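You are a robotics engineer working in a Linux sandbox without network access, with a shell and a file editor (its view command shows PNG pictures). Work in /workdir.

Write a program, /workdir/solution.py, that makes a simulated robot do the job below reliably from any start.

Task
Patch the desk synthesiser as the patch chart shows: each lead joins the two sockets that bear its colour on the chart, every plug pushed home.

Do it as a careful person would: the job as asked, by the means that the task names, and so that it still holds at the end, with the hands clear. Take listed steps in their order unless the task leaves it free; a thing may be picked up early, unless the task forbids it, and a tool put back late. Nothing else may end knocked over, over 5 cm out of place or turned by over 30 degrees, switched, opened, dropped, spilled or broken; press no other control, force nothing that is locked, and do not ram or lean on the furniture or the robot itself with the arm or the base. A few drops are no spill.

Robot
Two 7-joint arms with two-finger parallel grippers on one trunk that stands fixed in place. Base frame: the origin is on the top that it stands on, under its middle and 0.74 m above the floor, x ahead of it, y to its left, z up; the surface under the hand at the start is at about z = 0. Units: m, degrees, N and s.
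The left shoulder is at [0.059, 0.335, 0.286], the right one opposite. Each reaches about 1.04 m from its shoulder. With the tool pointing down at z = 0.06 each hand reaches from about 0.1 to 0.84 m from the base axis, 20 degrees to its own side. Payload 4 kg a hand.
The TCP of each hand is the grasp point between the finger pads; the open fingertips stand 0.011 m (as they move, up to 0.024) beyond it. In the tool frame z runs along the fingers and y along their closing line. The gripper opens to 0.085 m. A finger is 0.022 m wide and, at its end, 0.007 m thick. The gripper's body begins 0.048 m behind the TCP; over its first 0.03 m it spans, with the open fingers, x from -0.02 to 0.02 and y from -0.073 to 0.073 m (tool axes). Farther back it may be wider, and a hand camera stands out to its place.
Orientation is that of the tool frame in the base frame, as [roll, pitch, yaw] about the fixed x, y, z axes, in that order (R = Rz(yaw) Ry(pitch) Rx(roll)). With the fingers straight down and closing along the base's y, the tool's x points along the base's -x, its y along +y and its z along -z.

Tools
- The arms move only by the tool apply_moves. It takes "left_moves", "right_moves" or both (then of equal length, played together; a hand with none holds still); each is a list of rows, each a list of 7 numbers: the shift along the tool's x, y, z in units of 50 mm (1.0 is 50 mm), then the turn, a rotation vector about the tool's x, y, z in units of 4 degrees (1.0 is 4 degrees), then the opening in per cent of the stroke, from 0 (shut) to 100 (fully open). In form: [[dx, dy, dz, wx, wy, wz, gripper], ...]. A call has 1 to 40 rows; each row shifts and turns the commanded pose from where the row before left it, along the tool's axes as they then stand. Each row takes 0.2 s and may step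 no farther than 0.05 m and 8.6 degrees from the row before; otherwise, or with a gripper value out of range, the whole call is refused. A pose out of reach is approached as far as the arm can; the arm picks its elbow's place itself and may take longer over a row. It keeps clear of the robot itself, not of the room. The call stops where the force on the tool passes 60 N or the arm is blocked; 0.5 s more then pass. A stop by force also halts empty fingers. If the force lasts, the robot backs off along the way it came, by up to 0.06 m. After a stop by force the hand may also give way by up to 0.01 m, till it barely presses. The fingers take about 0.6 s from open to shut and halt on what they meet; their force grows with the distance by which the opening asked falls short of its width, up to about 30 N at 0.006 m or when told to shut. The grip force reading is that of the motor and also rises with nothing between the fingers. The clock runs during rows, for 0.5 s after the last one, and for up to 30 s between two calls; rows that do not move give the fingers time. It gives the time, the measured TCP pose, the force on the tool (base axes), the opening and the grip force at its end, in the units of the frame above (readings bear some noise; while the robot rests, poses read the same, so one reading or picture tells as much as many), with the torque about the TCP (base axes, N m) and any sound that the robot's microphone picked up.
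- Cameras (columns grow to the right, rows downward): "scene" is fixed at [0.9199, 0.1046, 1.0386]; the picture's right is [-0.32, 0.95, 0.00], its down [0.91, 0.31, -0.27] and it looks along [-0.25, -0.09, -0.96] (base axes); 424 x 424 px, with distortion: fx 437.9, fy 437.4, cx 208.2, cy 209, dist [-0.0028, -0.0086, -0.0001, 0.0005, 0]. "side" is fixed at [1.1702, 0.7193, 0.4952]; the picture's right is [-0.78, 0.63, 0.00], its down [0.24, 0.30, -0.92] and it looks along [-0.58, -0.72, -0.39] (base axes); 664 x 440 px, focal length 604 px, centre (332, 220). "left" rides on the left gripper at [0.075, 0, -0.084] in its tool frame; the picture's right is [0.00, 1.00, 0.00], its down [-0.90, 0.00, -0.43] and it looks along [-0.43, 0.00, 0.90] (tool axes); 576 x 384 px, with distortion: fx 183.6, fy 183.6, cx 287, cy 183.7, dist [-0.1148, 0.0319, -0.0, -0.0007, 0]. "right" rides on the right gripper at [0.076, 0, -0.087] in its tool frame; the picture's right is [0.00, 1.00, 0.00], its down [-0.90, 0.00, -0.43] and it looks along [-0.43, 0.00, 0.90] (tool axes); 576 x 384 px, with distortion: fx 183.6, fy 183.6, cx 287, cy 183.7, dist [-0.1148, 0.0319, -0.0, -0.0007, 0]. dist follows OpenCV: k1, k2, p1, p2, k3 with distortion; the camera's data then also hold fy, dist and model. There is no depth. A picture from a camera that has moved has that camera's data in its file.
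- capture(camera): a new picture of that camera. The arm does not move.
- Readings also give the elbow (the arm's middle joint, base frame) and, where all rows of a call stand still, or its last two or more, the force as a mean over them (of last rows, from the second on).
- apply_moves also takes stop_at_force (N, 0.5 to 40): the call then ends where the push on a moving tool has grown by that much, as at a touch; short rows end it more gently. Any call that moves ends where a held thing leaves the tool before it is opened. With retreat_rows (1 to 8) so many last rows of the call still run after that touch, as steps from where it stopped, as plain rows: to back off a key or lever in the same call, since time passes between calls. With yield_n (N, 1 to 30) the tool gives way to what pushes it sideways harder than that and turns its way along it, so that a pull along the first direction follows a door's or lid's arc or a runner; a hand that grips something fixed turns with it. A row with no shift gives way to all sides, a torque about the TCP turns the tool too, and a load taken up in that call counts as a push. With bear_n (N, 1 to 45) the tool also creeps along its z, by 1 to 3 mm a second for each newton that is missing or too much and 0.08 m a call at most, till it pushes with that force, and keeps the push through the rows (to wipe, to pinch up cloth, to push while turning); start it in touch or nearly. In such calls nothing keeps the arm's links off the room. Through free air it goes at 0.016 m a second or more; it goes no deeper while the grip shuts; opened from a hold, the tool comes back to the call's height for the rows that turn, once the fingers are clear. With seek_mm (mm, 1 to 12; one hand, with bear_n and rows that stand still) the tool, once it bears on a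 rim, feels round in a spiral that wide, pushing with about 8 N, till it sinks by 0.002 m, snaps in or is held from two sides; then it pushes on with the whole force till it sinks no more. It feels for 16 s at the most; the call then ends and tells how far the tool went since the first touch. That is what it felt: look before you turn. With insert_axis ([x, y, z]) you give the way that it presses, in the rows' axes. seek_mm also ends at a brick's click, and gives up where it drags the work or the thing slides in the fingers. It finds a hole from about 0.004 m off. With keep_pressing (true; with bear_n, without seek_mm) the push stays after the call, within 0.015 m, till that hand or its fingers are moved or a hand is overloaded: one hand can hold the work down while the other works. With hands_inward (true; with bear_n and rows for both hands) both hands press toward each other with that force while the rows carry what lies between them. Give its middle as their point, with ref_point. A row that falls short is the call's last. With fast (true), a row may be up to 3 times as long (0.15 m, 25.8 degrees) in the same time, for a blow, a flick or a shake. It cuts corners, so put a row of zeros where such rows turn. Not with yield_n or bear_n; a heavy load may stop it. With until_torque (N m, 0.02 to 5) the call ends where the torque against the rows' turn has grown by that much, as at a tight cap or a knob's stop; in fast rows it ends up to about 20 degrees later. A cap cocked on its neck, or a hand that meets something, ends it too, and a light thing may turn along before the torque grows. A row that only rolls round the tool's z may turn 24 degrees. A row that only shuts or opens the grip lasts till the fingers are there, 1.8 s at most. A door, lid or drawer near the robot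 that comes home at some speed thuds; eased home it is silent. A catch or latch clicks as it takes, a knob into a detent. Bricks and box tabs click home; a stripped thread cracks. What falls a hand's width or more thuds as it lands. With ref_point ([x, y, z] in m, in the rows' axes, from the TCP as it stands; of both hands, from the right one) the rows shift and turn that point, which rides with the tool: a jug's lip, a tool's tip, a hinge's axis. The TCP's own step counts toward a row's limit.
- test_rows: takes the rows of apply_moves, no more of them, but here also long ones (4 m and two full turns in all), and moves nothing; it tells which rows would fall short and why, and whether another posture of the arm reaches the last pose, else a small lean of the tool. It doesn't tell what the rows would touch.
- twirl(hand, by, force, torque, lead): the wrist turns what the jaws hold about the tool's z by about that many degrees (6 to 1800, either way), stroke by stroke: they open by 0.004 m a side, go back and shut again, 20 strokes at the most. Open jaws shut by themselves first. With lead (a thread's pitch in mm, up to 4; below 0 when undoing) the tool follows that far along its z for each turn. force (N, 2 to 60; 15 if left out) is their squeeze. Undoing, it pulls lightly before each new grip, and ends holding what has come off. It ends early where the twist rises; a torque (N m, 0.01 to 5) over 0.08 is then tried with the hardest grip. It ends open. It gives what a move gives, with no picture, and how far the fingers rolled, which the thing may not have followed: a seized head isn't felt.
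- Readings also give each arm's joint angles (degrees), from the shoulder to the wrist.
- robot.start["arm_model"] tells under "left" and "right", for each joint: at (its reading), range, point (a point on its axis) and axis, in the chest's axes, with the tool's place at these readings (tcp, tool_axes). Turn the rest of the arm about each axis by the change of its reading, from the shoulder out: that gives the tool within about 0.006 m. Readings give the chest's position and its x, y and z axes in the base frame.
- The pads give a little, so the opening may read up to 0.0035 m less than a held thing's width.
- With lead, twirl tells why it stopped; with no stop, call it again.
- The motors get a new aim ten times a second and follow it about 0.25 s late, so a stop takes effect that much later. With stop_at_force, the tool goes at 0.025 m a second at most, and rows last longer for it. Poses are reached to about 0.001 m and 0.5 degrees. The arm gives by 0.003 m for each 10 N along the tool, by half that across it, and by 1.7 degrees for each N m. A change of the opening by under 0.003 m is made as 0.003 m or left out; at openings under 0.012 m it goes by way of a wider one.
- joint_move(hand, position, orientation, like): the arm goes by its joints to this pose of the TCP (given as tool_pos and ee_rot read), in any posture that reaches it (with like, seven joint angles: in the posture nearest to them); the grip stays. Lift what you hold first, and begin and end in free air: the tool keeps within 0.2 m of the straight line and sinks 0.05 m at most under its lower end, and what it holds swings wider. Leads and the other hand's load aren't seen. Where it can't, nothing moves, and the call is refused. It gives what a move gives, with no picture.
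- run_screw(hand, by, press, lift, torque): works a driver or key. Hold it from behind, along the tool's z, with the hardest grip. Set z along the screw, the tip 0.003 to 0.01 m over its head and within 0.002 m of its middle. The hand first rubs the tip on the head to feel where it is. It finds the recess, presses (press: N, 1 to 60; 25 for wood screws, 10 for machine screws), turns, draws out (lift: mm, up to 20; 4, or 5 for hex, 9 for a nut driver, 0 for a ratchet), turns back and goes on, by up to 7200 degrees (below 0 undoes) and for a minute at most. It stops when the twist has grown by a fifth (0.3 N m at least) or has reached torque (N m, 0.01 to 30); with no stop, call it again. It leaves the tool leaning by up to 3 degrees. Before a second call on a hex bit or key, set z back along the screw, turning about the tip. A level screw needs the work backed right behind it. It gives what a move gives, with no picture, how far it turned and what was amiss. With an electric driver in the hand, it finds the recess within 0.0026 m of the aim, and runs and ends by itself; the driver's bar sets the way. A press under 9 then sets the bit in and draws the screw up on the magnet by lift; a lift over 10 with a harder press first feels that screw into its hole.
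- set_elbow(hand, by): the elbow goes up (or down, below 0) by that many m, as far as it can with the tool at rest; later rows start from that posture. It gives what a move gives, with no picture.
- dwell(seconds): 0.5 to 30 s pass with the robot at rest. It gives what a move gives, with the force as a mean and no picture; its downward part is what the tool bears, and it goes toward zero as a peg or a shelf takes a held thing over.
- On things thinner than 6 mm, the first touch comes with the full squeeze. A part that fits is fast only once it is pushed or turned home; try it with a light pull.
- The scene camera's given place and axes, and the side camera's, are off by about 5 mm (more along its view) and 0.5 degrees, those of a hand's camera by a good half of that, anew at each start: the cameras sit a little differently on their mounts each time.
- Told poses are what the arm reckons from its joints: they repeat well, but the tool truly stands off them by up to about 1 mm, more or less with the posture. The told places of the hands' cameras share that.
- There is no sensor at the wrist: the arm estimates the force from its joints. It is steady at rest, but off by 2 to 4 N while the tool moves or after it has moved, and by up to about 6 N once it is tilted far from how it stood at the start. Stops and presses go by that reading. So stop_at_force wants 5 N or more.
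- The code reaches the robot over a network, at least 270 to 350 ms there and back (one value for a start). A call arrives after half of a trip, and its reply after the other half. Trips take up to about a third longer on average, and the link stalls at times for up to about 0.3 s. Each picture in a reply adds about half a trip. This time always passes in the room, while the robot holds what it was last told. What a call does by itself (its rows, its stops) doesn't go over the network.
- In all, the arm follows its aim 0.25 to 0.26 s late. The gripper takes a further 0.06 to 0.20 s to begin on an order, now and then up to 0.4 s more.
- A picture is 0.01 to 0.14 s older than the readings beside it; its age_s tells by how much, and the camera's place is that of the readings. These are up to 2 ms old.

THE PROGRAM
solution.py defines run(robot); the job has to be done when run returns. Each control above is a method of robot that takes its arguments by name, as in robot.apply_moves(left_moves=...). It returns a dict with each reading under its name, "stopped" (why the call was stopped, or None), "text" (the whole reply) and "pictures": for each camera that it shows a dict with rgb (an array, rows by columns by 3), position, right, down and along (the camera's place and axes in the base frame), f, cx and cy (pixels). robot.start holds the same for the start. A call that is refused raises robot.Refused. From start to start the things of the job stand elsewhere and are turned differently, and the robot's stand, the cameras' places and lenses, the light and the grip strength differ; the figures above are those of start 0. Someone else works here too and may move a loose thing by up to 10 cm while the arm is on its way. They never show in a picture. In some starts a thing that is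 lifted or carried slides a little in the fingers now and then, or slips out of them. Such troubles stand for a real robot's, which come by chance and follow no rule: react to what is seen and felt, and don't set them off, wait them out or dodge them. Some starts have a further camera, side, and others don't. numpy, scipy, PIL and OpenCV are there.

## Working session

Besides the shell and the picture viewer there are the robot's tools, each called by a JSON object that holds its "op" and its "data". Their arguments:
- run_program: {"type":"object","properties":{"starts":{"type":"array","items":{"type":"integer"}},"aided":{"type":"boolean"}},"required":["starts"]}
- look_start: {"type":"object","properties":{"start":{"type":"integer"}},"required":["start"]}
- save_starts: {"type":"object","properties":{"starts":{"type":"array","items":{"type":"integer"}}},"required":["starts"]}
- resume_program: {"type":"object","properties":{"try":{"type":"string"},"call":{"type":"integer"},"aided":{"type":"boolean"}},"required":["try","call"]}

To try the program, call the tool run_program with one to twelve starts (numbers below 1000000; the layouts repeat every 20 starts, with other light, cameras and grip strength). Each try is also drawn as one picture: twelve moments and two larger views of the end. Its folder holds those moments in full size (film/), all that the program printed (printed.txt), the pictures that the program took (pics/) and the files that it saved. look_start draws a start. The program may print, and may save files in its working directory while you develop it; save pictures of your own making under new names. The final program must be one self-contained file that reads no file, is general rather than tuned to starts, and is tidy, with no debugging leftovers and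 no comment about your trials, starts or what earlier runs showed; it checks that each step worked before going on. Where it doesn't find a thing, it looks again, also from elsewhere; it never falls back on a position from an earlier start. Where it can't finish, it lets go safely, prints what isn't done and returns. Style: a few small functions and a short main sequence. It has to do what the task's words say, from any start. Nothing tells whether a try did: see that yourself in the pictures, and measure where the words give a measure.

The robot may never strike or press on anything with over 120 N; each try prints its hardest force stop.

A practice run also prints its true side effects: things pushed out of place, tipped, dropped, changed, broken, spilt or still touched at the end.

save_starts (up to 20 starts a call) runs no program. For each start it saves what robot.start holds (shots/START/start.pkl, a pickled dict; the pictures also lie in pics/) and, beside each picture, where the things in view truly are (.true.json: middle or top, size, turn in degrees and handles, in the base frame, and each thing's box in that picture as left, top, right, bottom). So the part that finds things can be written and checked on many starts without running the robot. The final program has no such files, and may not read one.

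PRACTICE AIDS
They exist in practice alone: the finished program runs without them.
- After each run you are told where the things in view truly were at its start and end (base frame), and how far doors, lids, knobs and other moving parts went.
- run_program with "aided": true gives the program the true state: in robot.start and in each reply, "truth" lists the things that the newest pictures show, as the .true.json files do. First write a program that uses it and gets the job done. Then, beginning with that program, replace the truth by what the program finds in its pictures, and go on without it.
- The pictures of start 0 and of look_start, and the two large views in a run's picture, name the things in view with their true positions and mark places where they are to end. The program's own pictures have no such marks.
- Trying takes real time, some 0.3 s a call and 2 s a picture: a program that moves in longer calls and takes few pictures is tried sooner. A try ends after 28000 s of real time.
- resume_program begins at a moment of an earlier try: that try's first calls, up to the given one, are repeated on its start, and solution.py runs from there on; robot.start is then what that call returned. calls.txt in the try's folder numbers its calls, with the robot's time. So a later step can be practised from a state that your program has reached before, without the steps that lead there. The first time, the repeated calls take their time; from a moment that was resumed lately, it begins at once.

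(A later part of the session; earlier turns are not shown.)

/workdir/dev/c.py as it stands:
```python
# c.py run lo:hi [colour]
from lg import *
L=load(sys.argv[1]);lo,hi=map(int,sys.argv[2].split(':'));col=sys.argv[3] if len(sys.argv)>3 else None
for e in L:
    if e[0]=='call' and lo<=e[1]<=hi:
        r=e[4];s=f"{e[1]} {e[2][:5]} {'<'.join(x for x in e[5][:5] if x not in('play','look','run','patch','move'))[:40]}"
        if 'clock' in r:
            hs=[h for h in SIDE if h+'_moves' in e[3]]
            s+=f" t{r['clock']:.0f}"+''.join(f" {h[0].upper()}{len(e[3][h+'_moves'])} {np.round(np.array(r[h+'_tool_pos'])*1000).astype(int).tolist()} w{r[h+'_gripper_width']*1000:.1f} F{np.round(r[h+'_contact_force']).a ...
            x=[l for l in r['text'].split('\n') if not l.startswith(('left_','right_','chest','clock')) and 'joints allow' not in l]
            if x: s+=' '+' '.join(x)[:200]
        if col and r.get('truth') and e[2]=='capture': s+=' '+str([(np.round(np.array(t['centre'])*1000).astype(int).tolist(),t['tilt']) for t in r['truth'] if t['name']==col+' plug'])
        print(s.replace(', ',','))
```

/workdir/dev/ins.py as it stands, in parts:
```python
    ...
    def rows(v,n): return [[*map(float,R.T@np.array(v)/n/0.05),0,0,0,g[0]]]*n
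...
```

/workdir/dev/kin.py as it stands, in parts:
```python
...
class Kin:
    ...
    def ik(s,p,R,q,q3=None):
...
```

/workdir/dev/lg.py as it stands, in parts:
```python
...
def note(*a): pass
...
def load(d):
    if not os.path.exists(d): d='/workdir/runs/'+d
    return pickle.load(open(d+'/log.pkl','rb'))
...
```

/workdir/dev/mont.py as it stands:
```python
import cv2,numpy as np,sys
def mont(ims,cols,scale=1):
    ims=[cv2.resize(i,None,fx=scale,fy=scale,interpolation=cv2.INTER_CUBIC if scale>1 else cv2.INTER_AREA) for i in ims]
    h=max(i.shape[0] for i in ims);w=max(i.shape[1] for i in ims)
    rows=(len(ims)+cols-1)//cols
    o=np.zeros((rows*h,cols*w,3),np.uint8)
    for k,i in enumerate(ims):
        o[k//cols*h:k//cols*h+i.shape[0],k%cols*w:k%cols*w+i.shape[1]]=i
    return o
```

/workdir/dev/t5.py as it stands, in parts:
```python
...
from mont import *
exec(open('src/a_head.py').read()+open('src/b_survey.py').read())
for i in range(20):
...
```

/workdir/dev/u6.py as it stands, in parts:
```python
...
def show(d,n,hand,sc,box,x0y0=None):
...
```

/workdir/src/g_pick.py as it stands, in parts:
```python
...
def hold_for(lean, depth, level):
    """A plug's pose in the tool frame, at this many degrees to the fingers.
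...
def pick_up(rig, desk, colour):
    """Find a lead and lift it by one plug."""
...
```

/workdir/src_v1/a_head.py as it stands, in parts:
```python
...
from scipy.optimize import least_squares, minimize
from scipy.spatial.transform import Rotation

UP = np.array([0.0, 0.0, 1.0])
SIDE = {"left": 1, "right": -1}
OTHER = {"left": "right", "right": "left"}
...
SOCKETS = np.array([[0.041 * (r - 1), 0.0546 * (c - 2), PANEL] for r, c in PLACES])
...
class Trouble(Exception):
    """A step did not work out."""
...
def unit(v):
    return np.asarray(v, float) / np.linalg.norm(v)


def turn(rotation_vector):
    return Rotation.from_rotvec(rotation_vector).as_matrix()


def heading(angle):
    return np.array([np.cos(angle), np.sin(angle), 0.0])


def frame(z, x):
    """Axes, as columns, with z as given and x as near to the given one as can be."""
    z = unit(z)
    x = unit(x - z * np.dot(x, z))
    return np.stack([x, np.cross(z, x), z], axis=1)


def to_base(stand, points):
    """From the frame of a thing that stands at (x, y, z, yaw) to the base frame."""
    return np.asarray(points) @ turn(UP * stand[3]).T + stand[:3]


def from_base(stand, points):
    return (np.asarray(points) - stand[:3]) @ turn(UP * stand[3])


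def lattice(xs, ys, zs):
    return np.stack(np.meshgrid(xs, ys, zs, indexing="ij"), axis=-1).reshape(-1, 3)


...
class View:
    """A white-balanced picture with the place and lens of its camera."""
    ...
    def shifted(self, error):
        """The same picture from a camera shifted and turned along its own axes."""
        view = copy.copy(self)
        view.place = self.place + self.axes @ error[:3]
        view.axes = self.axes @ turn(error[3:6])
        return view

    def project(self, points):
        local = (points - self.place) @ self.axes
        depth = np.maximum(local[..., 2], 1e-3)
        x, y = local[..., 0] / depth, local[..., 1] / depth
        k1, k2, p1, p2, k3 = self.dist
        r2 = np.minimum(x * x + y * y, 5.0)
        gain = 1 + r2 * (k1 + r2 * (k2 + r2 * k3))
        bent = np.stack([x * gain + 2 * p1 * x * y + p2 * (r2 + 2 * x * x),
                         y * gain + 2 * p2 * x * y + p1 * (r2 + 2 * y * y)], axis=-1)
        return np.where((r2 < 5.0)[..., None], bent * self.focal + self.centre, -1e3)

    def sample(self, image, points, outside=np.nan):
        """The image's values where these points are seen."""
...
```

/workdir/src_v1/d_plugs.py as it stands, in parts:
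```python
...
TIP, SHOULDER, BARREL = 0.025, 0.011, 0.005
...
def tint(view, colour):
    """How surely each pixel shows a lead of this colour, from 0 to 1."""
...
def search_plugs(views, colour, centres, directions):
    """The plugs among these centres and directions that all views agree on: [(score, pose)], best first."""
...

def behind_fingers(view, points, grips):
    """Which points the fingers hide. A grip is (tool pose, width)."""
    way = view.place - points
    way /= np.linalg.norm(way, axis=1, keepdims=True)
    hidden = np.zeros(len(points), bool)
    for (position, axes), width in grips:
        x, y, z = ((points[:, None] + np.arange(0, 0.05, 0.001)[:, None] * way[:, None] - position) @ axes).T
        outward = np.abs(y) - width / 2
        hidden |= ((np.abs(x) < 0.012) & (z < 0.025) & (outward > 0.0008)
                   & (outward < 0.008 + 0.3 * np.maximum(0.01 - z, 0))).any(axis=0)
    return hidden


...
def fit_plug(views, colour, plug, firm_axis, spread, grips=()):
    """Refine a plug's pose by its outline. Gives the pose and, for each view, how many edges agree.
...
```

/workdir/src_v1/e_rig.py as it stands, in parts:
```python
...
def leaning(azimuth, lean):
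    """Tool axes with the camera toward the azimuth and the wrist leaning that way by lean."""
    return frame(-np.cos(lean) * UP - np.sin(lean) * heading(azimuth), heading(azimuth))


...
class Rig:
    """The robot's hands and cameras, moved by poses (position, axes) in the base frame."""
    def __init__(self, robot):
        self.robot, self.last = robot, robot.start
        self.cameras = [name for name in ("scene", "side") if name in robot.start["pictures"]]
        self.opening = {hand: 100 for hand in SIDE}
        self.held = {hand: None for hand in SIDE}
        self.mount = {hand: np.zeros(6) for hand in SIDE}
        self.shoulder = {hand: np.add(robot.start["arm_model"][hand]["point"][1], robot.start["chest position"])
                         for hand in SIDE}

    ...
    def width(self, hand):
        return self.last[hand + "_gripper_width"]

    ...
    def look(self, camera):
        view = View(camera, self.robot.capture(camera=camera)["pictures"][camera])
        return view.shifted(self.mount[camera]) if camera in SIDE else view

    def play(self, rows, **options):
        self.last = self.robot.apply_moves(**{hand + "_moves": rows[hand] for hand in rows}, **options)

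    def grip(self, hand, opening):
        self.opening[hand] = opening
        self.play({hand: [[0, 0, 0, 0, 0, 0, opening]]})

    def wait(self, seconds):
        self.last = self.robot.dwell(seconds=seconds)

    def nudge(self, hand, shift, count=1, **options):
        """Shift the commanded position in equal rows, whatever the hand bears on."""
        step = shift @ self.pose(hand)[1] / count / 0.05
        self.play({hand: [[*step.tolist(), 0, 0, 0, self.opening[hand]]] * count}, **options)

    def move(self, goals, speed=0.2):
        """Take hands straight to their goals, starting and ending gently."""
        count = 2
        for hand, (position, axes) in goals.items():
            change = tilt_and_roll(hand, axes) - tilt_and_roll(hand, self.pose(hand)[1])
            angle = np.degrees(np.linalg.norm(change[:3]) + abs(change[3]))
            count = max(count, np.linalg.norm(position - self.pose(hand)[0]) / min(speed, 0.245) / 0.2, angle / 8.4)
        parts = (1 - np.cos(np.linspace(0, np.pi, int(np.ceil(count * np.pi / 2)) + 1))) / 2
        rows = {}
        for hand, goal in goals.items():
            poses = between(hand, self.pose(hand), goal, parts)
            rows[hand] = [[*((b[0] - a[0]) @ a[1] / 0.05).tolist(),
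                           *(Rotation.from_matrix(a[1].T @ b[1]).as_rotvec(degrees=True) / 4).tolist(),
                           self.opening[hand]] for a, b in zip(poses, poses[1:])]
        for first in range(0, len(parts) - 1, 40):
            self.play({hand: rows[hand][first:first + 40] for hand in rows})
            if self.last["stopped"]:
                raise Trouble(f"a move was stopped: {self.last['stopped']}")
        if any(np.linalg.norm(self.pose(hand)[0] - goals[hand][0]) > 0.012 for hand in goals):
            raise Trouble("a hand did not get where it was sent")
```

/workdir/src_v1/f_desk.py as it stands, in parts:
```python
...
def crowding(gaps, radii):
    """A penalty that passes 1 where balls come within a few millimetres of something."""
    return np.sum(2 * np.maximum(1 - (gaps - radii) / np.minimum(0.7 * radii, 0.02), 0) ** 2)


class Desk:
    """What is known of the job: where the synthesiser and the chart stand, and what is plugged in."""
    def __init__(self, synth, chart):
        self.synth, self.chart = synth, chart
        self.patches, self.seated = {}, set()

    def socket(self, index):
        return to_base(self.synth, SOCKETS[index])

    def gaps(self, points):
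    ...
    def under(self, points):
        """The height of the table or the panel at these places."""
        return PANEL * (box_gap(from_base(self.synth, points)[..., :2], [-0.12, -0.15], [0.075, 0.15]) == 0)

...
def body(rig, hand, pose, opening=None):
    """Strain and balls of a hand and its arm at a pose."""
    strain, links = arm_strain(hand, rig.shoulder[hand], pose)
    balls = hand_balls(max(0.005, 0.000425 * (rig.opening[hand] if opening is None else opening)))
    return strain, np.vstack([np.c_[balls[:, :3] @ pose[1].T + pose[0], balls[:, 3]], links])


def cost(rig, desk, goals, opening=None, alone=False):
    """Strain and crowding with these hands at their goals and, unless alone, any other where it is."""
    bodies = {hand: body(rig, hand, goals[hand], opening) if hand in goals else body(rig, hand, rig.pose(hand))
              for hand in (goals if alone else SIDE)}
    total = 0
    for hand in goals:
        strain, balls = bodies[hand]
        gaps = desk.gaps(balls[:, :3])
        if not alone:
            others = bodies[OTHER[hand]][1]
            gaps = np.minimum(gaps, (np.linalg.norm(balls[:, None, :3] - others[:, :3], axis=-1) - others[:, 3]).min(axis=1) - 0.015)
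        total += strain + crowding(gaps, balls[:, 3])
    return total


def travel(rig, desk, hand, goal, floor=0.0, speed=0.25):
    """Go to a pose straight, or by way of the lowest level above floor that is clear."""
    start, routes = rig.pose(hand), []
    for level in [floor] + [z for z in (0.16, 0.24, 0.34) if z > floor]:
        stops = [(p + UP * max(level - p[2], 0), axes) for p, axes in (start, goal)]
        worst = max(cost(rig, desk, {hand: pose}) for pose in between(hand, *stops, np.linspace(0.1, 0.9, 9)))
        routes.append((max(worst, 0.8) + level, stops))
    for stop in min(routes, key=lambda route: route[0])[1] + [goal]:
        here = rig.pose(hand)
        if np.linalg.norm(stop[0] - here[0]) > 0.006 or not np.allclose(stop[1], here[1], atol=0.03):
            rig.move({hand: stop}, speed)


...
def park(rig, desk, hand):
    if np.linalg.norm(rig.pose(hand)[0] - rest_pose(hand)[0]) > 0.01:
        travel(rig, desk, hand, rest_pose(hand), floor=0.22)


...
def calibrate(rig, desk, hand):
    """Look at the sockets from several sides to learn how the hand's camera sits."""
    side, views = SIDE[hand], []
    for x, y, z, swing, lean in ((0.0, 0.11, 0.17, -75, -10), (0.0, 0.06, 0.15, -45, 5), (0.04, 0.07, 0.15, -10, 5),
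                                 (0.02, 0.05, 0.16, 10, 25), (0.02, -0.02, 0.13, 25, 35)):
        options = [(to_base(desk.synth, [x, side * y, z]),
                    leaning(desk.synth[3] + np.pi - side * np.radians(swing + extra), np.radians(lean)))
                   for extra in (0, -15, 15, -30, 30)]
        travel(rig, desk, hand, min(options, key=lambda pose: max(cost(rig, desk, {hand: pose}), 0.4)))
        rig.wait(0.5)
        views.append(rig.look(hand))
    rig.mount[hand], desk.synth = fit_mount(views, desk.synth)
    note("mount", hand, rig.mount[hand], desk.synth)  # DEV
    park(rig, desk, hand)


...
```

```bash
cd /workdir && rm -rf src_v2 && cp -r src src_v2 && python3 - <<'EOF'
import re
def sub(f,a,b,n=1):
    s=open(f).read(); assert s.count(a)>=1,(f,a); open(f,'w').write(s.replace(a,b) if n==0 else s.replace(a,b,n))
sub('src/a_head.py','''    def project(self, points):''','''    def within(self, stand):
        """The same picture with its camera's place given in the frame of a thing."""
        view = copy.copy(self)
        view.place, view.axes = from_base(stand, self.place), turn(-UP * stand[3]) @ self.axes
        return view

    def project(self, points):''')
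sub('src/e_rig.py','''        self.held = {hand: None for hand in SIDE}
''','''        self.held = {hand: None for hand in SIDE}
        self.slipped = set()
        self.first = {hand: (View(hand, robot.start["pictures"][hand]), self.pose(hand)) for hand in SIDE}
''')
sub('src/e_rig.py','''    def play(self, rows, **options):
        self.last = self.robot.apply_moves(**{hand + "_moves": rows[hand] for hand in rows}, **options)

    def grip(self, hand, opening):
        self.opening[hand] = opening
        self.play({hand: [[0, 0, 0, 0, 0, 0, opening]]})

    def wait(self, seconds):
        self.last = self.robot.dwell(seconds=seconds)

    def nudge(self, hand, shift, count=1, **options):
        """Shift the commanded position in equal rows, whatever the hand bears on."""
        step = shift @ self.pose(hand)[1] / count / 0.05
        self.play({hand: [[*step.tolist(), 0, 0, 0, self.opening[hand]]] * count}, **options)
''','''    def tool_in(self, view):
        """The pose of the tool that carries a view's camera, in the frame of that view."""
        first, (position, axes) = self.first[view.camera]
        first = first.shifted(self.mount[view.camera])
        change = view.axes @ first.axes.T
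        return view.place + change @ (position - first.place), change @ axes

    def take_in(self, reply):
        """Keep a reply's readings, and notice fingers that have closed on the cable or on nothing."""
        self.last = reply
        lost = [hand for hand in SIDE
                if self.held[hand] and self.width(hand) < (0.001 if hand in self.slipped else 0.0075)]
        for hand in lost:
            self.slipped.add(hand)
            if self.width(hand) < 0.001:
                self.held[hand] = None
        if lost:
            raise Trouble(f"the plug slipped in the {' and '.join(lost)} hand")
        if reply["stopped"]:
            raise Trouble(f"a move was stopped: {reply['stopped']}")

    def play(self, rows):
        self.take_in(self.robot.apply_moves(**{hand + "_moves": rows[hand] for hand in rows}))

    def wait(self, seconds):
        self.take_in(self.robot.dwell(seconds=seconds))

    def grip(self, hand, opening):
        self.opening[hand], self.held[hand] = opening, None
        self.slipped.discard(hand)
        self.play({hand: [[0, 0, 0, 0, 0, 0, opening]]})

    def nudge(self, hand, shifts):
        """Shift the commanded position row by row, whatever the hand bears on."""
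        steps = np.array(shifts) @ self.pose(hand)[1] / 0.05
        self.play({hand: [[*step, 0, 0, 0, self.opening[hand]] for step in steps.tolist()]})
''')
sub('src/e_rig.py','''            if self.last["stopped"]:
                raise Trouble(f"a move was stopped: {self.last['stopped']}")
''','')
sub('src/f_desk.py','''        self.patches, self.seated = {}, set()

    def socket(self, index):
        return to_base(self.synth, SOCKETS[index])
''','''        self.stands = {}  # the synthesiser's stand as each arm reckons it
        self.patches, self.seated, self.doubtful, self.missed = {}, set(), set(), []
''')
sub('src/f_desk.py','''    rig.mount[hand], desk.synth = fit_mount(views, desk.synth)
''','''    rig.mount[hand], desk.stands[hand] = fit_mount(views, desk.synth)
    desk.synth = np.mean(list(desk.stands.values()), axis=0)
''')
sub('src/f_desk.py','note("mount", hand, rig.mount[hand], desk.synth)','note("mount", hand, rig.mount[hand], desk.stands[hand])')
sub('src/d_plugs.py','''def behind_fingers(''','''def barrel_end(view, colour, plug):
    """How far along its axis a plug lies from where it is expected, by the end of its colour; None if unclear."""
    centre, axis = plug
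    slope = abs(unit(centre - view.place) @ axis)
    end = SHOULDER + BARREL * slope / np.sqrt(1 - slope ** 2)
    shifts = np.arange(-0.015, 0.015, 0.00025)
    marks = np.array([-0.005, -0.003, -0.001, 0.001, 0.003, 0.005])
    seen = view.sample(tint(view, colour), centre + (end + shifts[:, None] + marks)[..., None] * axis, 0)
    steps = seen @ np.sign(-marks) / 3
    best = np.argmax(steps - (shifts / 0.03) ** 2)
    return shifts[best] if steps[best] > 0.35 else None


def behind_fingers(''')
EOF
cat > src/c_sockets.py <<'EOF'
def spot_sockets(view, reach):
    """The sockets that show clearly within reach of their expected places: (indices, pixels).

    The view is in the synthesiser's frame.
    """
    step, half = 0.00025, 32
    radius = np.hypot(*np.mgrid[-half:half + 1, -half:half + 1]) * step
    nut = np.clip((radius - 0.0062) / 0.0008, -1, 1) + np.clip((radius - 0.002) / 0.0008, -1, 1) / 2
    spare = int(reach / step)
    span = np.arange(-half - spare, half + spare + 1) * step
    patch = lattice(span, span, [0]).reshape(len(span), len(span), 3)
    grey, indices, pixels = view.rgb.min(axis=2), [], []
    for k, socket in enumerate(SOCKETS):
        seen = view.sample(grey, socket + patch, 0)
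        score = cv2.matchTemplate(seen, nut.astype(np.float32), cv2.TM_CCOEFF_NORMED)
        i, j = np.unravel_index(score.argmax(), score.shape)
        rim = seen[i:i + 2 * half + 1, j:j + 2 * half + 1][np.abs(radius - 0.0076) < 0.0004]
        if score[i, j] > 0.6 and 0 < min(i, j) <= max(i, j) < 2 * spare and rim.min() > 0.7 * np.median(rim) > 0.2:
            indices.append(k)
            pixels.append(view.project(socket + patch[i + half, j + half]))
    return indices, np.reshape(pixels, (-1, 2))


def socket_misfit(view, spotted):
    indices, pixels = spotted
    return (view.project(SOCKETS[indices]) - pixels).ravel() / 0.2


def solve(residuals, spread):
    """Robust least squares for corrections that are expected to lie within this spread of zero."""
    spread = np.asarray(spread)

    def all_residuals(x):
        misfit = residuals(x * spread)
        return np.r_[np.sign(misfit) * 1.5 * np.sqrt(np.log1p((misfit / 1.5) ** 2)), x]
    first = least_squares(lambda x: np.r_[residuals(x * spread), x], np.zeros(len(spread)), loss="soft_l1")
    return least_squares(all_residuals, first.x).x * spread


def fit_mount(views, synth):
    """A hand camera's mounting error and the synthesiser's stand, from several views of it."""
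    def placed(x):
        return [view.shifted(x[:6]).within(synth + x[6:]) for view in views]
    x = np.zeros(10)
    for reach in (0.02, 0.008, 0.002):
        spotted = [spot_sockets(view, reach) for view in placed(x)]
        x = solve(lambda x: np.concatenate([socket_misfit(*pair) for pair in zip(placed(x), spotted)]),
                  [0.003, 0.003, 0.005] + [0.006] * 3 + [0.03, 0.03, 0.001, 0.1])
    if sum(len(indices) >= 5 for indices, _ in spotted) < 3:
        raise Trouble("too few sockets show to calibrate the camera")
    return x[:6], synth + x[6:]


def align(view, synth):
    """The view in the synthesiser's frame, its camera put right by the sockets that show."""
    first = view = view.within(synth)
    for reach in (0.005, 0.002):
        spotted = spot_sockets(view, reach)
        view = first.shifted(solve(lambda x: socket_misfit(first.shifted(x), spotted), [0.001] * 3 + [0.003] * 3))
    note("align", view.camera, len(spotted[0]), np.round(1000 * (view.place - first.place), 1))  # DEV
    return view
EOF
cat > src/h_hand.py <<'EOF'
# ---------------------------------------------------------------- taking the plugs tip down

# A plug goes in with the hand leaning, so that its cable passes clear of the hand.
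TAKING_HOLD = hold_for(44, 0.008, -0.008)
PUSHING_HOLD = hold_for(40, 0.012, -0.0085)
STEEP_DIRECTIONS = np.array([unit([x, y, -1]) for x in np.arange(-0.45, 0.5, 0.15)
                             for y in np.arange(-0.45, 0.5, 0.15)])
# The leads that are in stand as arches; a hand at this height passes over them.
OVER_ARCHES = 0.27


def backward(hand, swing):
    """The azimuth back toward the robot, swung by so many degrees to the hand's own side."""
    return np.pi - SIDE[hand] * np.radians(swing)


def tool_for(plug, toward, hold):
    """The tool pose, leaning toward an azimuth, at which a plug held like this has the given pose."""
    axes = frame(plug[1], heading(toward)) @ frame(hold[1], np.array([1.0, 0, 0])).T
    return plug[0] - axes @ hold[0], axes


def well_held(rig, hand):
    """Whether the pin can be set into a socket without the fingers or the camera meeting the panel."""
    if not rig.held[hand] or hand in rig.slipped:
        return False
    centre, axis = rig.held[hand]
    lowest = (np.array([0.011, 0, 0.024]) - centre) @ axis
    return 28 < np.degrees(np.arctan2(axis[0], axis[2])) < 54 and -0.002 < lowest < 0.014


def dangle(rig, holder, spot):
    """The holder's pose from which the free plug hangs at a spot."""
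    axes = leaning(backward(holder, 18), 0.35)
    centre, way = (axes @ part for part in rig.held[holder])
    return spot + 0.07 * unit(way * [1, 1, 0]) + (0.252 + 0.058 * way[2]) * UP - centre, axes


def viewing_poses(taker, spot):
    """Poses from which a hand sees a dangling plug from different sides."""
    toward = backward(taker, 50)
    aside = heading(toward - SIDE[taker] * np.pi / 2)
    return [(spot + back * heading(toward) + shift * aside + rise * UP, leaning(toward, 0.6))
            for back, shift, rise in ((0.04, 0.11, 0.09), (0.07, 0, 0.08), (0.1, 0.07, 0.04))]


def hand_over_spot(rig, desk, holder):
    """Where the free plug is to hang: in easy reach of both arms, and over the bare table if possible."""
    taker, options = OTHER[holder], []
    for x, (y, z, dislike) in itertools.product((-0.04, 0, -0.08, 0.04), (
            (0.26, 0.16, 0), (0.22, 0.16, 0.2), (-0.24, 0.16, 0.6), (0, 0.24, 0.8))):
        spot = to_base(desk.synth, [x, SIDE[holder] * y, z])
        poses = viewing_poses(taker, spot) + [tool_for((spot, -UP), backward(taker, 50), TAKING_HOLD)]
        effort = max(cost(rig, desk, {holder: dangle(rig, holder, spot), taker: pose}, 50) for pose in poses)
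        options.append((max(effort, 0.4) + dislike, spot))
    note("spot", holder, min(o[0] for o in options), int(np.argmin([o[0] for o in options])))  # DEV
    return min(options, key=lambda option: option[0])[1]


def side_by_side(rig, place):
    """With both plugs held, bring the hands level, high on either side of a place."""
    rig.move({hand: (place * [1, 1, 0] + [0, 0.065 * SIDE[hand], OVER_ARCHES], leaning(backward(hand, 30), 0.65))
              for hand in SIDE}, 0.15)


def let_dangle(rig, desk, holder):
    """Let the other plug hang free from the holder. Gives the spot where it hangs."""
    taker, spot = OTHER[holder], hand_over_spot(rig, desk, holder)
    if rig.held[taker]:
        side_by_side(rig, np.mean([rig.pose(hand)[0] for hand in SIDE], axis=0))
        side_by_side(rig, spot)
        low = leaning(backward(taker, 50), 0.7)
        rig.move({holder: dangle(rig, holder, spot), taker: (spot + 0.03 * UP, low)}, 0.15)
        rig.grip(taker, 50)
        rig.move({taker: (spot - 0.09 * low[:, 2], low)})
        rig.wait(3)
    else:
        park(rig, desk, taker)
        crossing = desk.under(np.linspace(rig.pose(holder)[0], spot, 20)).any()
        travel(rig, desk, holder, dangle(rig, holder, spot), floor=0.46 if crossing else 0.36, speed=0.15)
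        position, axes = viewing_poses(taker, spot)[0]
        travel(rig, desk, taker, (position, axes), floor=OVER_ARCHES)
    return spot


def find_dangling(rig, hand, colour, spot):
    """Look at the dangling plug from two sides. Gives its pose and the views."""
    views, span = [], np.arange(-0.09, 0.09, 0.003)
    for pose in viewing_poses(hand, spot):
        rig.move({hand: pose})
        views.append(rig.look(hand))
        for other in views[-2::-1]:
            found = search_plugs([views[-1], other], colour, spot + lattice(span, span, span[10:]), STEEP_DIRECTIONS)
            if found: note("dangling", found[0][0], found[0][1][0] - spot)  # DEV
            if found and found[0][0] > 0.5:
                return found[0][1], [other, views[-1]]
    raise Trouble("the dangling plug can't be seen")


def close_on_plug(rig, hand, hold):
    """Shut the fingers. Tells if they got a plug's barrel; if not, they open again."""
    opening = rig.opening[hand]
    rig.grip(hand, 0)
    if 0.008 < rig.width(hand) < 0.0115:
        rig.held[hand] = hold
    else:
        rig.grip(hand, opening)
    return bool(rig.held[hand])


def hand_over(rig, desk, holder, colour):
    """Let the other plug dangle from the holder and take it, anew if need be, with the other hand."""
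    taker = OTHER[holder]
    if not rig.held[taker]:
        rig.opening[taker] = 50
    spot, toward = let_dangle(rig, desk, holder), backward(taker, 50)
    plug, views = find_dangling(rig, taker, colour, spot)
    for back in (0.03, 0):
        plug, agree = fit_plug(views, colour, plug, heading(toward), [0.003, 0.003, 0.003, 0.15, 0.15])
        note("take", taker, plug[0], plug[1], agree)  # DEV
        position, axes = tool_for(plug, toward, TAKING_HOLD)
        rig.move({taker: (position + back * heading(toward), axes)}, 0.05 + 3 * back)
        views.append(rig.look(taker))
    if not close_on_plug(rig, taker, TAKING_HOLD):
        rig.move({taker: (position - 0.06 * axes[:, 2], axes)})
        raise Trouble("the dangling plug was missed")
    side_by_side(rig, spot)


def take_both(rig, desk, colour):
    """Go on until each hand holds one of the lead's plugs well."""
    if not any(rig.held.values()):
        pick_up(rig, desk, colour)
    while not all(well_held(rig, hand) for hand in SIDE):
        holder = max(SIDE, key=lambda hand: (well_held(rig, hand), bool(rig.held[hand]), hand not in rig.slipped))
        hand_over(rig, desk, holder, colour)


EOF
cat > dev/w8.py <<'EOF'
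from lg import *
st=pickle.load(open('dev/stands.pkl','rb'))
class R: pass
import lg
for s in range(20):
    r=R();r.start=pickle.load(open(f'shots/{s}/start.pkl','rb'));rig=Rig(r);desk=Desk(*st[s]);out=[]
    lg.note=lambda *a: out.append(a[1:])
    for h in SIDE:
        rig.held[h]=hold_for(40,0.005,-0.006);sp=hand_over_spot(rig,desk,h);out.append(sp.round(2).tolist())
    print(s,st[s][0].round(2),[o if isinstance(o,list) else (round(float(o[1]),2),o[2]) for o in out])
EOF
python3 dev/w8.py
```

```text
0 [ 0.58  0.05  0.   -0.03] [(1.64, 9), [0.51, 0.27, 0.16], (1.26, 8), [0.49, -0.21, 0.16]]
1 [0.59 0.07 0.   0.03] [(1.72, 9), [0.51, 0.28, 0.16], (1.29, 8), [0.52, -0.2, 0.16]]
2 [0.56 0.08 0.   0.04] [(1.82, 1), [0.51, 0.3, 0.16], (1.24, 0), [0.53, -0.18, 0.16]]
3 [0.62 0.02 0.   0.01] [(1.65, 8), [0.54, 0.28, 0.16], (1.46, 8), [0.54, -0.24, 0.16]]
4 [0.57 0.02 0.   0.05] [(1.49, 8), [0.48, 0.28, 0.16], (1.32, 8), [0.5, -0.24, 0.16]]
5 [0.58 0.1  0.   0.06] [(1.86, 9), [0.49, 0.31, 0.16], (1.23, 8), [0.51, -0.16, 0.16]]
6 [ 0.51  0.07  0.   -0.05] [(1.72, 1), [0.48, 0.29, 0.16], (1.25, 4), [0.5, -0.19, 0.16]]
7 [0.51 0.01 0.   0.  ] [(1.46, 4), [0.51, 0.27, 0.16], (1.36, 0), [0.47, -0.25, 0.16]]
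8 [0.57 0.07 0.   0.  ] [(1.71, 9), [0.49, 0.29, 0.16], (1.25, 8), [0.49, -0.19, 0.16]]
9 [ 0.5   0.01  0.   -0.06] [(1.51, 0), [0.48, 0.28, 0.16], (1.3, 4), [0.49, -0.24, 0.16]]
10 [0.56 0.06 0.   0.08] [(1.65, 1), [0.5, 0.28, 0.16], (1.27, 8), [0.5, -0.2, 0.16]]
11 [0.54 0.01 0.   0.02] [(1.43, 0), [0.49, 0.27, 0.16], (1.35, 0), [0.5, -0.25, 0.16]]
12 [ 0.55  0.02  0.   -0.01] [(1.48, 0), [0.51, 0.28, 0.16], (1.33, 0), [0.5, -0.24, 0.16]]
13 [0.59 0.06 0.   0.06] [(1.62, 9), [0.5, 0.27, 0.16], (1.33, 8), [0.52, -0.21, 0.16]]
14 [0.52 0.01 0.   0.  ] [(1.47, 0), [0.48, 0.27, 0.16], (1.32, 0), [0.48, -0.25, 0.16]]
15 [ 0.45 -0.09  0.   -0.83] [(1.52, 9), [0.56, 0.11, 0.16], (2.3, 3), [0.43, -0.06, 0.24]]
16 [ 0.55  0.11  0.   -0.08] [(2.0, 9), [0.49, 0.33, 0.16], (1.17, 4), [0.53, -0.15, 0.16]]
17 [ 0.56  0.06  0.   -0.09] [(1.71, 9), [0.5, 0.29, 0.16], (1.24, 0), [0.49, -0.2, 0.16]]
18 [ 0.5   0.02  0.   -0.  ] [(1.51, 4), [0.5, 0.28, 0.16], (1.31, 4), [0.5, -0.24, 0.16]]
19 [ 0.48  0.01  0.   -0.02] [(1.44, 4), [0.48, 0.27, 0.16], (1.37, 4), [0.47, -0.25, 0.16]]
```

```bash
cd /workdir && cat > dev/w9.py <<'EOF'
from lg import *
from kin import Kin
st=pickle.load(open('dev/stands.pkl','rb'))
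class R: pass
r=R();r.start=pickle.load(open(f'shots/0/start.pkl','rb'));rig=Rig(r);desk=Desk(*st[0])
for h,spot in (('left',[0.55,-0.03,0.19]),('left',[0.51,0.28,0.16]),('left',[0.56,0.28,0.16]),('left',[0.55,0.34,0.16]),('right',[0.5,-0.21,0.16]),('right',[0.56,-0.21,0.16])):
    rig.held[h]=hold_for(40,0.005,-0.006);t=OTHER[h];spot=np.array(spot)
    poses=viewing_poses(t, spot) + [tool_for((spot, -UP), backward(t, 50), TAKING_HOLD)];d=dangle(rig,h,spot)
    print(h,spot,'holder',round(body(rig,h,d)[0],2),'taker',[round(float(body(rig,t,p)[0]),2) for p in poses],'alone',[round(float(cost(rig,desk,{t:p},50,True)),2) for p in poses],'all',[round(float(cost(rig,desk,{h:d,t:p},50)),2) for p in poses],d[0].round(2))
    K=Kin(r.start,t)
    for p in poses[:1]+poses[-1:]:
        print('    ',[np.degrees(K.ik(*p,np.radians([-20*SIDE[t]*1,50,-50,70,50,70,130]),np.radians(q3))[0]).round().astype(int).tolist() for q3 in (-30,-60)])
print(np.degrees(K.lim).round())
EOF
python3 dev/w9.py; python3 dev/c.py 018_start0 48:66 x q | cut -c1-170
```

```text
left [ 0.55 -0.03  0.19] holder 0.05 taker [1.9, 0.87, 1.31, 0.02] alone [1.9, 0.87, 1.31, 0.02] all [1.95, 0.92, 1.36, 0.08] [ 0.47 -0.    0.41]
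     [[-12, 25, -30, 93, -13, 37, 227], [-29, 35, -60, 93, 20, 38, 200]]
     [[-3, 26, -30, 117, 94, -8, 113], [-21, 37, -60, 116, 89, 12, 125]]
left [0.51 0.28 0.16] holder 0.99 taker [0.52, 0.09, 0.1, 0.0] alone [0.52, 0.09, 0.1, 0.0] all [1.5, 1.08, 1.08, 0.99] [0.43 0.31 0.38]
     [[27, 41, -30, 74, 28, 37, 167], [15, 50, -60, 73, 60, 48, 149]]
     [[38, 46, -30, 86, 79, 22, 111], [25, 58, -60, 85, 98, 42, 109]]
left [0.56 0.28 0.16] holder 0.98 taker [0.85, 0.24, 0.25, 0.02] alone [0.85, 0.24, 0.25, 0.02] all [1.83, 1.22, 1.23, 1.0] [0.48 0.31 0.38]
     [[26, 46, -30, 64, 25, 41, 175], [16, 55, -60, 64, 57, 51, 158]]
     [[35, 50, -30, 79, 67, 21, 127], [23, 60, -60, 78, 92, 40, 120]]
left [0.55 0.34 0.16] holder 1.33 taker [0.85, 0.26, 0.24, 0.03] alone [0.85, 0.26, 0.24, 0.03] all [2.18, 1.59, 1.57, 1.36] [0.47 0.37 0.38]
     [[33, 50, -30, 54, 29, 46, 170], [25, 58, -60, 54, 60, 56, 157]]
     [[41, 54, -30, 68, 62, 27, 131], [31, 64, -60, 67, 90, 44, 124]]
right [ 0.5  -0.21  0.16] holder 0.78 taker [0.48, 0.06, 0.07, 0.0] alone [0.48, 0.06, 0.07, 0.0] all [1.26, 0.84, 0.85, 0.78] [ 0.42 -0.24  0.38]
     [[20, 34, -30, 86, 21, 31, 174], [6, 44, -60, 85, 56, 42, 151]]
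     [[32, 40, -30, 99, 95, 17, 94], [17, 52, -60, 99, 103, 39, 100]]
right [ 0.56 -0.21  0.16] holder 0.58 taker [0.85, 0.22, 0.27, 0.0] alone [0.85, 0.22, 0.27, 0.0] all [1.44, 0.8, 0.85, 0.58] [ 0.48 -0.24  0.38]
     [[18, 40, -30, 75, 19, 36, 182], [6, 50, -60, 74, 53, 46, 160]]
     [[28, 44, -30, 91, 78, 15, 117], [14, 56, -60, 90, 96, 36, 114]]
[[-175.  175.]
 [-126.  126.]
 [-175.  175.]
 [   2.  145.]
 [-175.  175.]
 [-117.  117.]
 [-175.  175.]]
48 apply pinch<pick_up<take_both t88 L4 [579,291,64] w9.6 F[-1,0,-1] q[-52,67,-51,97,-8,34,103]
49 apply pinch<pick_up<take_both t91 L13 [580,290,305] w9.6 F[0,2,-1] q[-55,43,-58,87,-17,59,89]
50 apply pinch<pick_up<take_both t97 L22 [500,290,420] w9.6 F[1,0,0] q[-27,27,-59,62,24,102,116]
51 apply hand_over<take_both t101 L16 [474,-5,411] w9.6 F[1,0,0] q[7,29,-67,70,42,84,131]
52 apply find_dangling<take_dangling<hand_over t108 R32 [610,-132,279] w43.2 F[1,1,3] q[-35,52,-88,92,57,53,173]
53 captu find_dangling<take_dangling<hand_over<ta []
54 apply find_dangling<take_dangling<hand_over t110 R5 [505,-84,269] w43.2 F[0,0,3] q[-35,42,-88,110,58,42,154]
55 captu find_dangling<take_dangling<hand_over<ta []
56 captu find_dangling<take_dangling<hand_over<ta []
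57 apply take_dangling<hand_over<take_both t114 R5 [515,-40,196] w43.2 F[1,0,3] q[-29,48,-72,122,116,17,101]
58 captu take_dangling<hand_over<take_both []
59 apply take_dangling<hand_over<take_both t117 R5 [536,-17,199] w43.2 F[0,0,4] q[-20,42,-60,116,102,10,110]
60 captu take_dangling<hand_over<take_both []
61 apply grip<take_dangling<hand_over<take_both t119 R1 [535,-18,198] w9.2 F[0,0,4] q[-20,42,-60,116,102,10,110]
62 captu take_dangling<hand_over<take_both []
63 captu take_dangling<hand_over<take_both []
64 apply side_by_side<hand_over<take_both t123 L11 [550,34,230] w9.6 F[1,0,0] q[-7,31,-55,109,72,30,116] R11 [551,-95,230] w9.2 F[1,1,2] q[-20,30,-61,113,70,27,124]
65 captu hand_over<take_both []
66 apply side_by_side t127 L10 [616,204,231] w9.6 F[1,0,-1] q[-39,40,-69,107,61,29,151] R10 [614,74,229] w9.2 F[2,0,3] q[9,44,-53,86,71,42,121]
```

```bash
cd /workdir && cat > dev/w10.py <<'EOF'
from lg import *
from kin import Kin
st=pickle.load(open('dev/stands.pkl','rb'))
class R: pass
r=R();r.start=pickle.load(open(f'shots/0/start.pkl','rb'));rig=Rig(r);desk=Desk(*st[0])
for h,p in (('left',[0.43,0.31,0.38]),('left',[0.48,0.36,0.38]),('right',[0.42,-0.24,0.38]),('left',[0.47,0,0.41])):
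  K=Kin(r.start,h)
  for lean in (0.35,0.15,0):
    print(h,p,lean,[round(float(body(rig,h,(np.array(p),leaning(backward(h,s),lean)))[0]),2) for s in (18,0,-20,-40)],
      [np.degrees(K.ik(np.array(p),leaning(backward(h,s),lean),np.radians([-20,30,-50,70,30,70,130]),np.radians(-60))[0]).round().astype(int).tolist() for s in (18,-20)])
EOF
python3 dev/w10.py
```

```text
left [0.43, 0.31, 0.38] 0.35 [1.02, 0.8, 0.74, 0.51] [[-79, -12, -60, 101, -24, 70, 221], [-60, -9, -60, 100, -1, 66, 160]]
left [0.43, 0.31, 0.38] 0.15 [0.96, 0.45, 0.35, 0.27] [[-54, 6, -60, 91, 3, 78, 192], [-48, 6, -60, 90, 10, 79, 147]]
left [0.43, 0.31, 0.38] 0 [0.9, 0.38, 0.12, 0.09] [[-43, 15, -60, 83, 13, 89, 181], [-43, 15, -60, 83, 13, 89, 143]]
left [0.48, 0.36, 0.38] 0.35 [1.3, 0.6, 0.39, 0.24] [[-66, 6, -60, 93, -3, 65, 206], [-55, 5, -60, 94, 13, 66, 152]]
left [0.48, 0.36, 0.38] 0.15 [1.33, 0.57, 0.14, 0.04] [[-51, 17, -60, 83, 13, 80, 190], [-47, 16, -60, 83, 19, 82, 147]]
left [0.48, 0.36, 0.38] 0 [1.39, 0.66, 0.18, 0.01] [[-42, 24, -60, 74, 21, 93, 183], [-42, 24, -60, 75, 21, 93, 145]]
right [0.42, -0.24, 0.38] 0.35 [0.8, 0.76, 0.6, 0.38] [[-68, -15, -60, 101, -23, 69, 210], [-40, -4, -60, 98, 10, 69, 137]]
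right [0.42, -0.24, 0.38] 0.15 [0.58, 0.36, 0.28, 0.21] [[-42, 6, -60, 91, 5, 78, 180], [-35, 8, -60, 90, 13, 81, 134]]
right [0.42, -0.24, 0.38] 0 [0.56, 0.18, 0.07, 0.07] [[-32, 15, -60, 83, 13, 89, 170], [-32, 15, -60, 83, 13, 89, 132]]
left [0.47, 0, 0.41] 0.35 [0.05, 0.0, 0.0, 0.15] [[8, 25, -60, 71, 36, 81, 134], [21, 33, -60, 60, 49, 100, 93]]
left [0.47, 0, 0.41] 0.15 [0.15, 0.0, 0.05, 0.29] [[14, 34, -60, 56, 36, 97, 138], [19, 37, -60, 51, 42, 105, 99]]
left [0.47, 0, 0.41] 0 [0.77, 0.49, 0.48, 0.48] [[19, 40, -60, 43, 37, 110, 140], [19, 40, -60, 43, 37, 110, 102]]
```

```bash
cd /workdir && python3 - <<'EOF'
def sub(f,a,b):
    s=open(f).read(); assert s.count(a)==1,(f,a,s.count(a)); open(f,'w').write(s.replace(a,b))
s=open('src/f_desk.py').read()
i=s.index('def cost(');j=s.index('def travel(')
s=s[:i]+'''def cost(rig, desk, goals, opening=None):
    """Strain and crowding with these hands at their goals and any other where it is."""
    poses = {hand: goals.get(hand) or rig.pose(hand) for hand in SIDE}
    bodies = {hand: body(rig, hand, poses[hand], opening if hand in goals else None) for hand in SIDE}
    left, right = (position - np.outer(np.linspace(0, 0.3, 16), axes[:, 2]) for position, axes in poses.values())
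    total = (max(0.11 - cdist(left, right).min(), 0) / 0.015) ** 2
    for hand in goals:
        (strain, balls), others = bodies[hand], bodies[OTHER[hand]][1]
        gaps = (cdist(balls[:, :3], others[:, :3]) - others[:, 3]).min(axis=1) - 0.015
        total += strain + crowding(np.minimum(gaps, desk.gaps(balls[:, :3])), balls[:, 3])
    return total


'''+s[j:]
open('src/f_desk.py','w').write(s)
sub('src/a_head.py','from scipy.spatial.transform','from scipy.spatial.distance import cdist\nfrom scipy.spatial.transform')
sub('src/h_hand.py','''def dangle(rig, holder, spot):
    """The holder's pose from which the free plug hangs at a spot."""
    axes = leaning(backward(holder, 18), 0.35)
''','''def dangle(rig, holder, spot, axes):
    """The holder's pose, with these axes, from which the free plug hangs at a spot."""
''')
s=open('src/h_hand.py').read()
i=s.index('def hand_over_spot(');j=s.index('def side_by_side(')
s=s[:i]+'''def plan_hand_over(rig, desk, holder):
    """Where the free plug is to hang, over the bare table if both arms reach it there, and the holder's pose."""
    taker, options = OTHER[holder], []
    places = ((0.26, 0.16, 0), (0.22, 0.16, 0.2), (-0.24, 0.16, 0.6), (0, 0.24, 0.8))
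    for x, (y, z, dislike) in itertools.product((-0.04, 0, -0.08), places):
        spot = to_base(desk.synth, [x, SIDE[holder] * y, z])
        poses = viewing_poses(taker, spot)[:2] + [tool_for((spot, -UP), backward(taker, 50), TAKING_HOLD)]
        for swing, lean in itertools.product((18, 0, -15), (0.3, 0.1)):
            above = dangle(rig, holder, spot, leaning(backward(holder, swing), lean))
            effort = max(cost(rig, desk, {holder: above, taker: pose}, 50) for pose in poses)
            options.append((max(effort, 0.4) + dislike, spot, above))
    note("spot", holder, min(o[0] for o in options), divmod(int(np.argmin([o[0] for o in options])), 6))  # DEV
    return min(options, key=lambda option: option[0])[1:]


'''+s[j:]
s=s.replace('''    taker, spot = OTHER[holder], hand_over_spot(rig, desk, holder)
''','''    taker, (spot, above) = OTHER[holder], plan_hand_over(rig, desk, holder)
''').replace('dangle(rig, holder, spot), taker','above, taker').replace('holder, dangle(rig, holder, spot), floor','holder, above, floor')
s=s.replace('''        position, axes = viewing_poses(taker, spot)[0]
        travel(rig, desk, taker, (position, axes), floor=OVER_ARCHES)
''','''        travel(rig, desk, taker, viewing_poses(taker, spot)[0], floor=OVER_ARCHES)
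''')
open('src/h_hand.py','w').write(s)
EOF
sed -i 's/hand_over_spot(rig,desk,h)/plan_hand_over(rig,desk,h)[0]/' dev/w8.py; time python3 dev/w8.py
```

```text
0 [ 0.58  0.05  0.   -0.03] [(1.31, (8, 3)), [0.51, 0.31, 0.16], (0.99, (8, 1)), [0.49, -0.21, 0.16]]
1 [0.59 0.07 0.   0.03] [(1.36, (8, 3)), [0.51, 0.32, 0.16], (1.03, (8, 3)), [0.52, -0.2, 0.16]]
2 [0.56 0.08 0.   0.04] [(1.44, (0, 3)), [0.51, 0.34, 0.16], (0.9, (8, 1)), [0.49, -0.18, 0.16]]
3 [0.62 0.02 0.   0.01] [(1.28, (8, 3)), [0.54, 0.28, 0.16], (1.15, (8, 3)), [0.54, -0.24, 0.16]]
4 [0.57 0.02 0.   0.05] [(1.24, (9, 1)), [0.48, 0.24, 0.16], (1.12, (8, 3)), [0.5, -0.24, 0.16]]
5 [0.58 0.1  0.   0.06] [(1.51, (8, 3)), [0.48, 0.35, 0.16], (0.98, (8, 3)), [0.51, -0.16, 0.16]]
6 [ 0.51  0.07  0.   -0.05] [(1.35, (9, 1)), [0.44, 0.29, 0.16], (0.82, (0, 1)), [0.46, -0.19, 0.16]]
7 [0.51 0.01 0.   0.  ] [(1.08, (8, 1)), [0.43, 0.27, 0.16], (1.01, (8, 1)), [0.43, -0.25, 0.16]]
8 [0.57 0.07 0.   0.  ] [(1.4, (8, 3)), [0.49, 0.33, 0.16], (0.9, (8, 1)), [0.49, -0.19, 0.16]]
9 [ 0.5   0.01  0.   -0.06] [(1.12, (8, 1)), [0.44, 0.28, 0.16], (0.99, (0, 1)), [0.45, -0.24, 0.16]]
10 [0.56 0.06 0.   0.08] [(1.31, (8, 1)), [0.46, 0.31, 0.16], (0.99, (8, 1)), [0.5, -0.2, 0.16]]
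11 [0.54 0.01 0.   0.02] [(1.09, (8, 1)), [0.45, 0.27, 0.16], (1.08, (8, 1)), [0.46, -0.25, 0.16]]
12 [ 0.55  0.02  0.   -0.01] [(1.18, (8, 1)), [0.47, 0.28, 0.16], (1.05, (8, 1)), [0.46, -0.24, 0.16]]
13 [0.59 0.06 0.   0.06] [(1.32, (8, 3)), [0.49, 0.31, 0.16], (1.07, (8, 3)), [0.52, -0.21, 0.16]]
14 [0.52 0.01 0.   0.  ] [(1.1, (8, 1)), [0.44, 0.27, 0.16], (1.0, (8, 1)), [0.44, -0.25, 0.16]]
15 [ 0.45 -0.09  0.   -0.83] [(1.32, (9, 3)), [0.56, 0.11, 0.16], (1.85, (3, 1)), [0.43, -0.06, 0.24]]
16 [ 0.55  0.11  0.   -0.08] [(1.6, (8, 3)), [0.49, 0.37, 0.16], (0.7, (8, 1)), [0.45, -0.15, 0.16]]
17 [ 0.56  0.06  0.   -0.09] [(1.37, (8, 3)), [0.5, 0.33, 0.16], (0.81, (8, 1)), [0.45, -0.19, 0.16]]
18 [ 0.5   0.02  0.   -0.  ] [(1.16, (8, 1)), [0.42, 0.28, 0.16], (0.98, (8, 1)), [0.42, -0.24, 0.16]]
19 [ 0.48  0.01  0.   -0.02] [(1.07, (0, 1)), [0.44, 0.27, 0.16], (1.01, (0, 1)), [0.43, -0.25, 0.16]]
real	0m11.842s
user	0m11.922s
sys	0m0.087s
```

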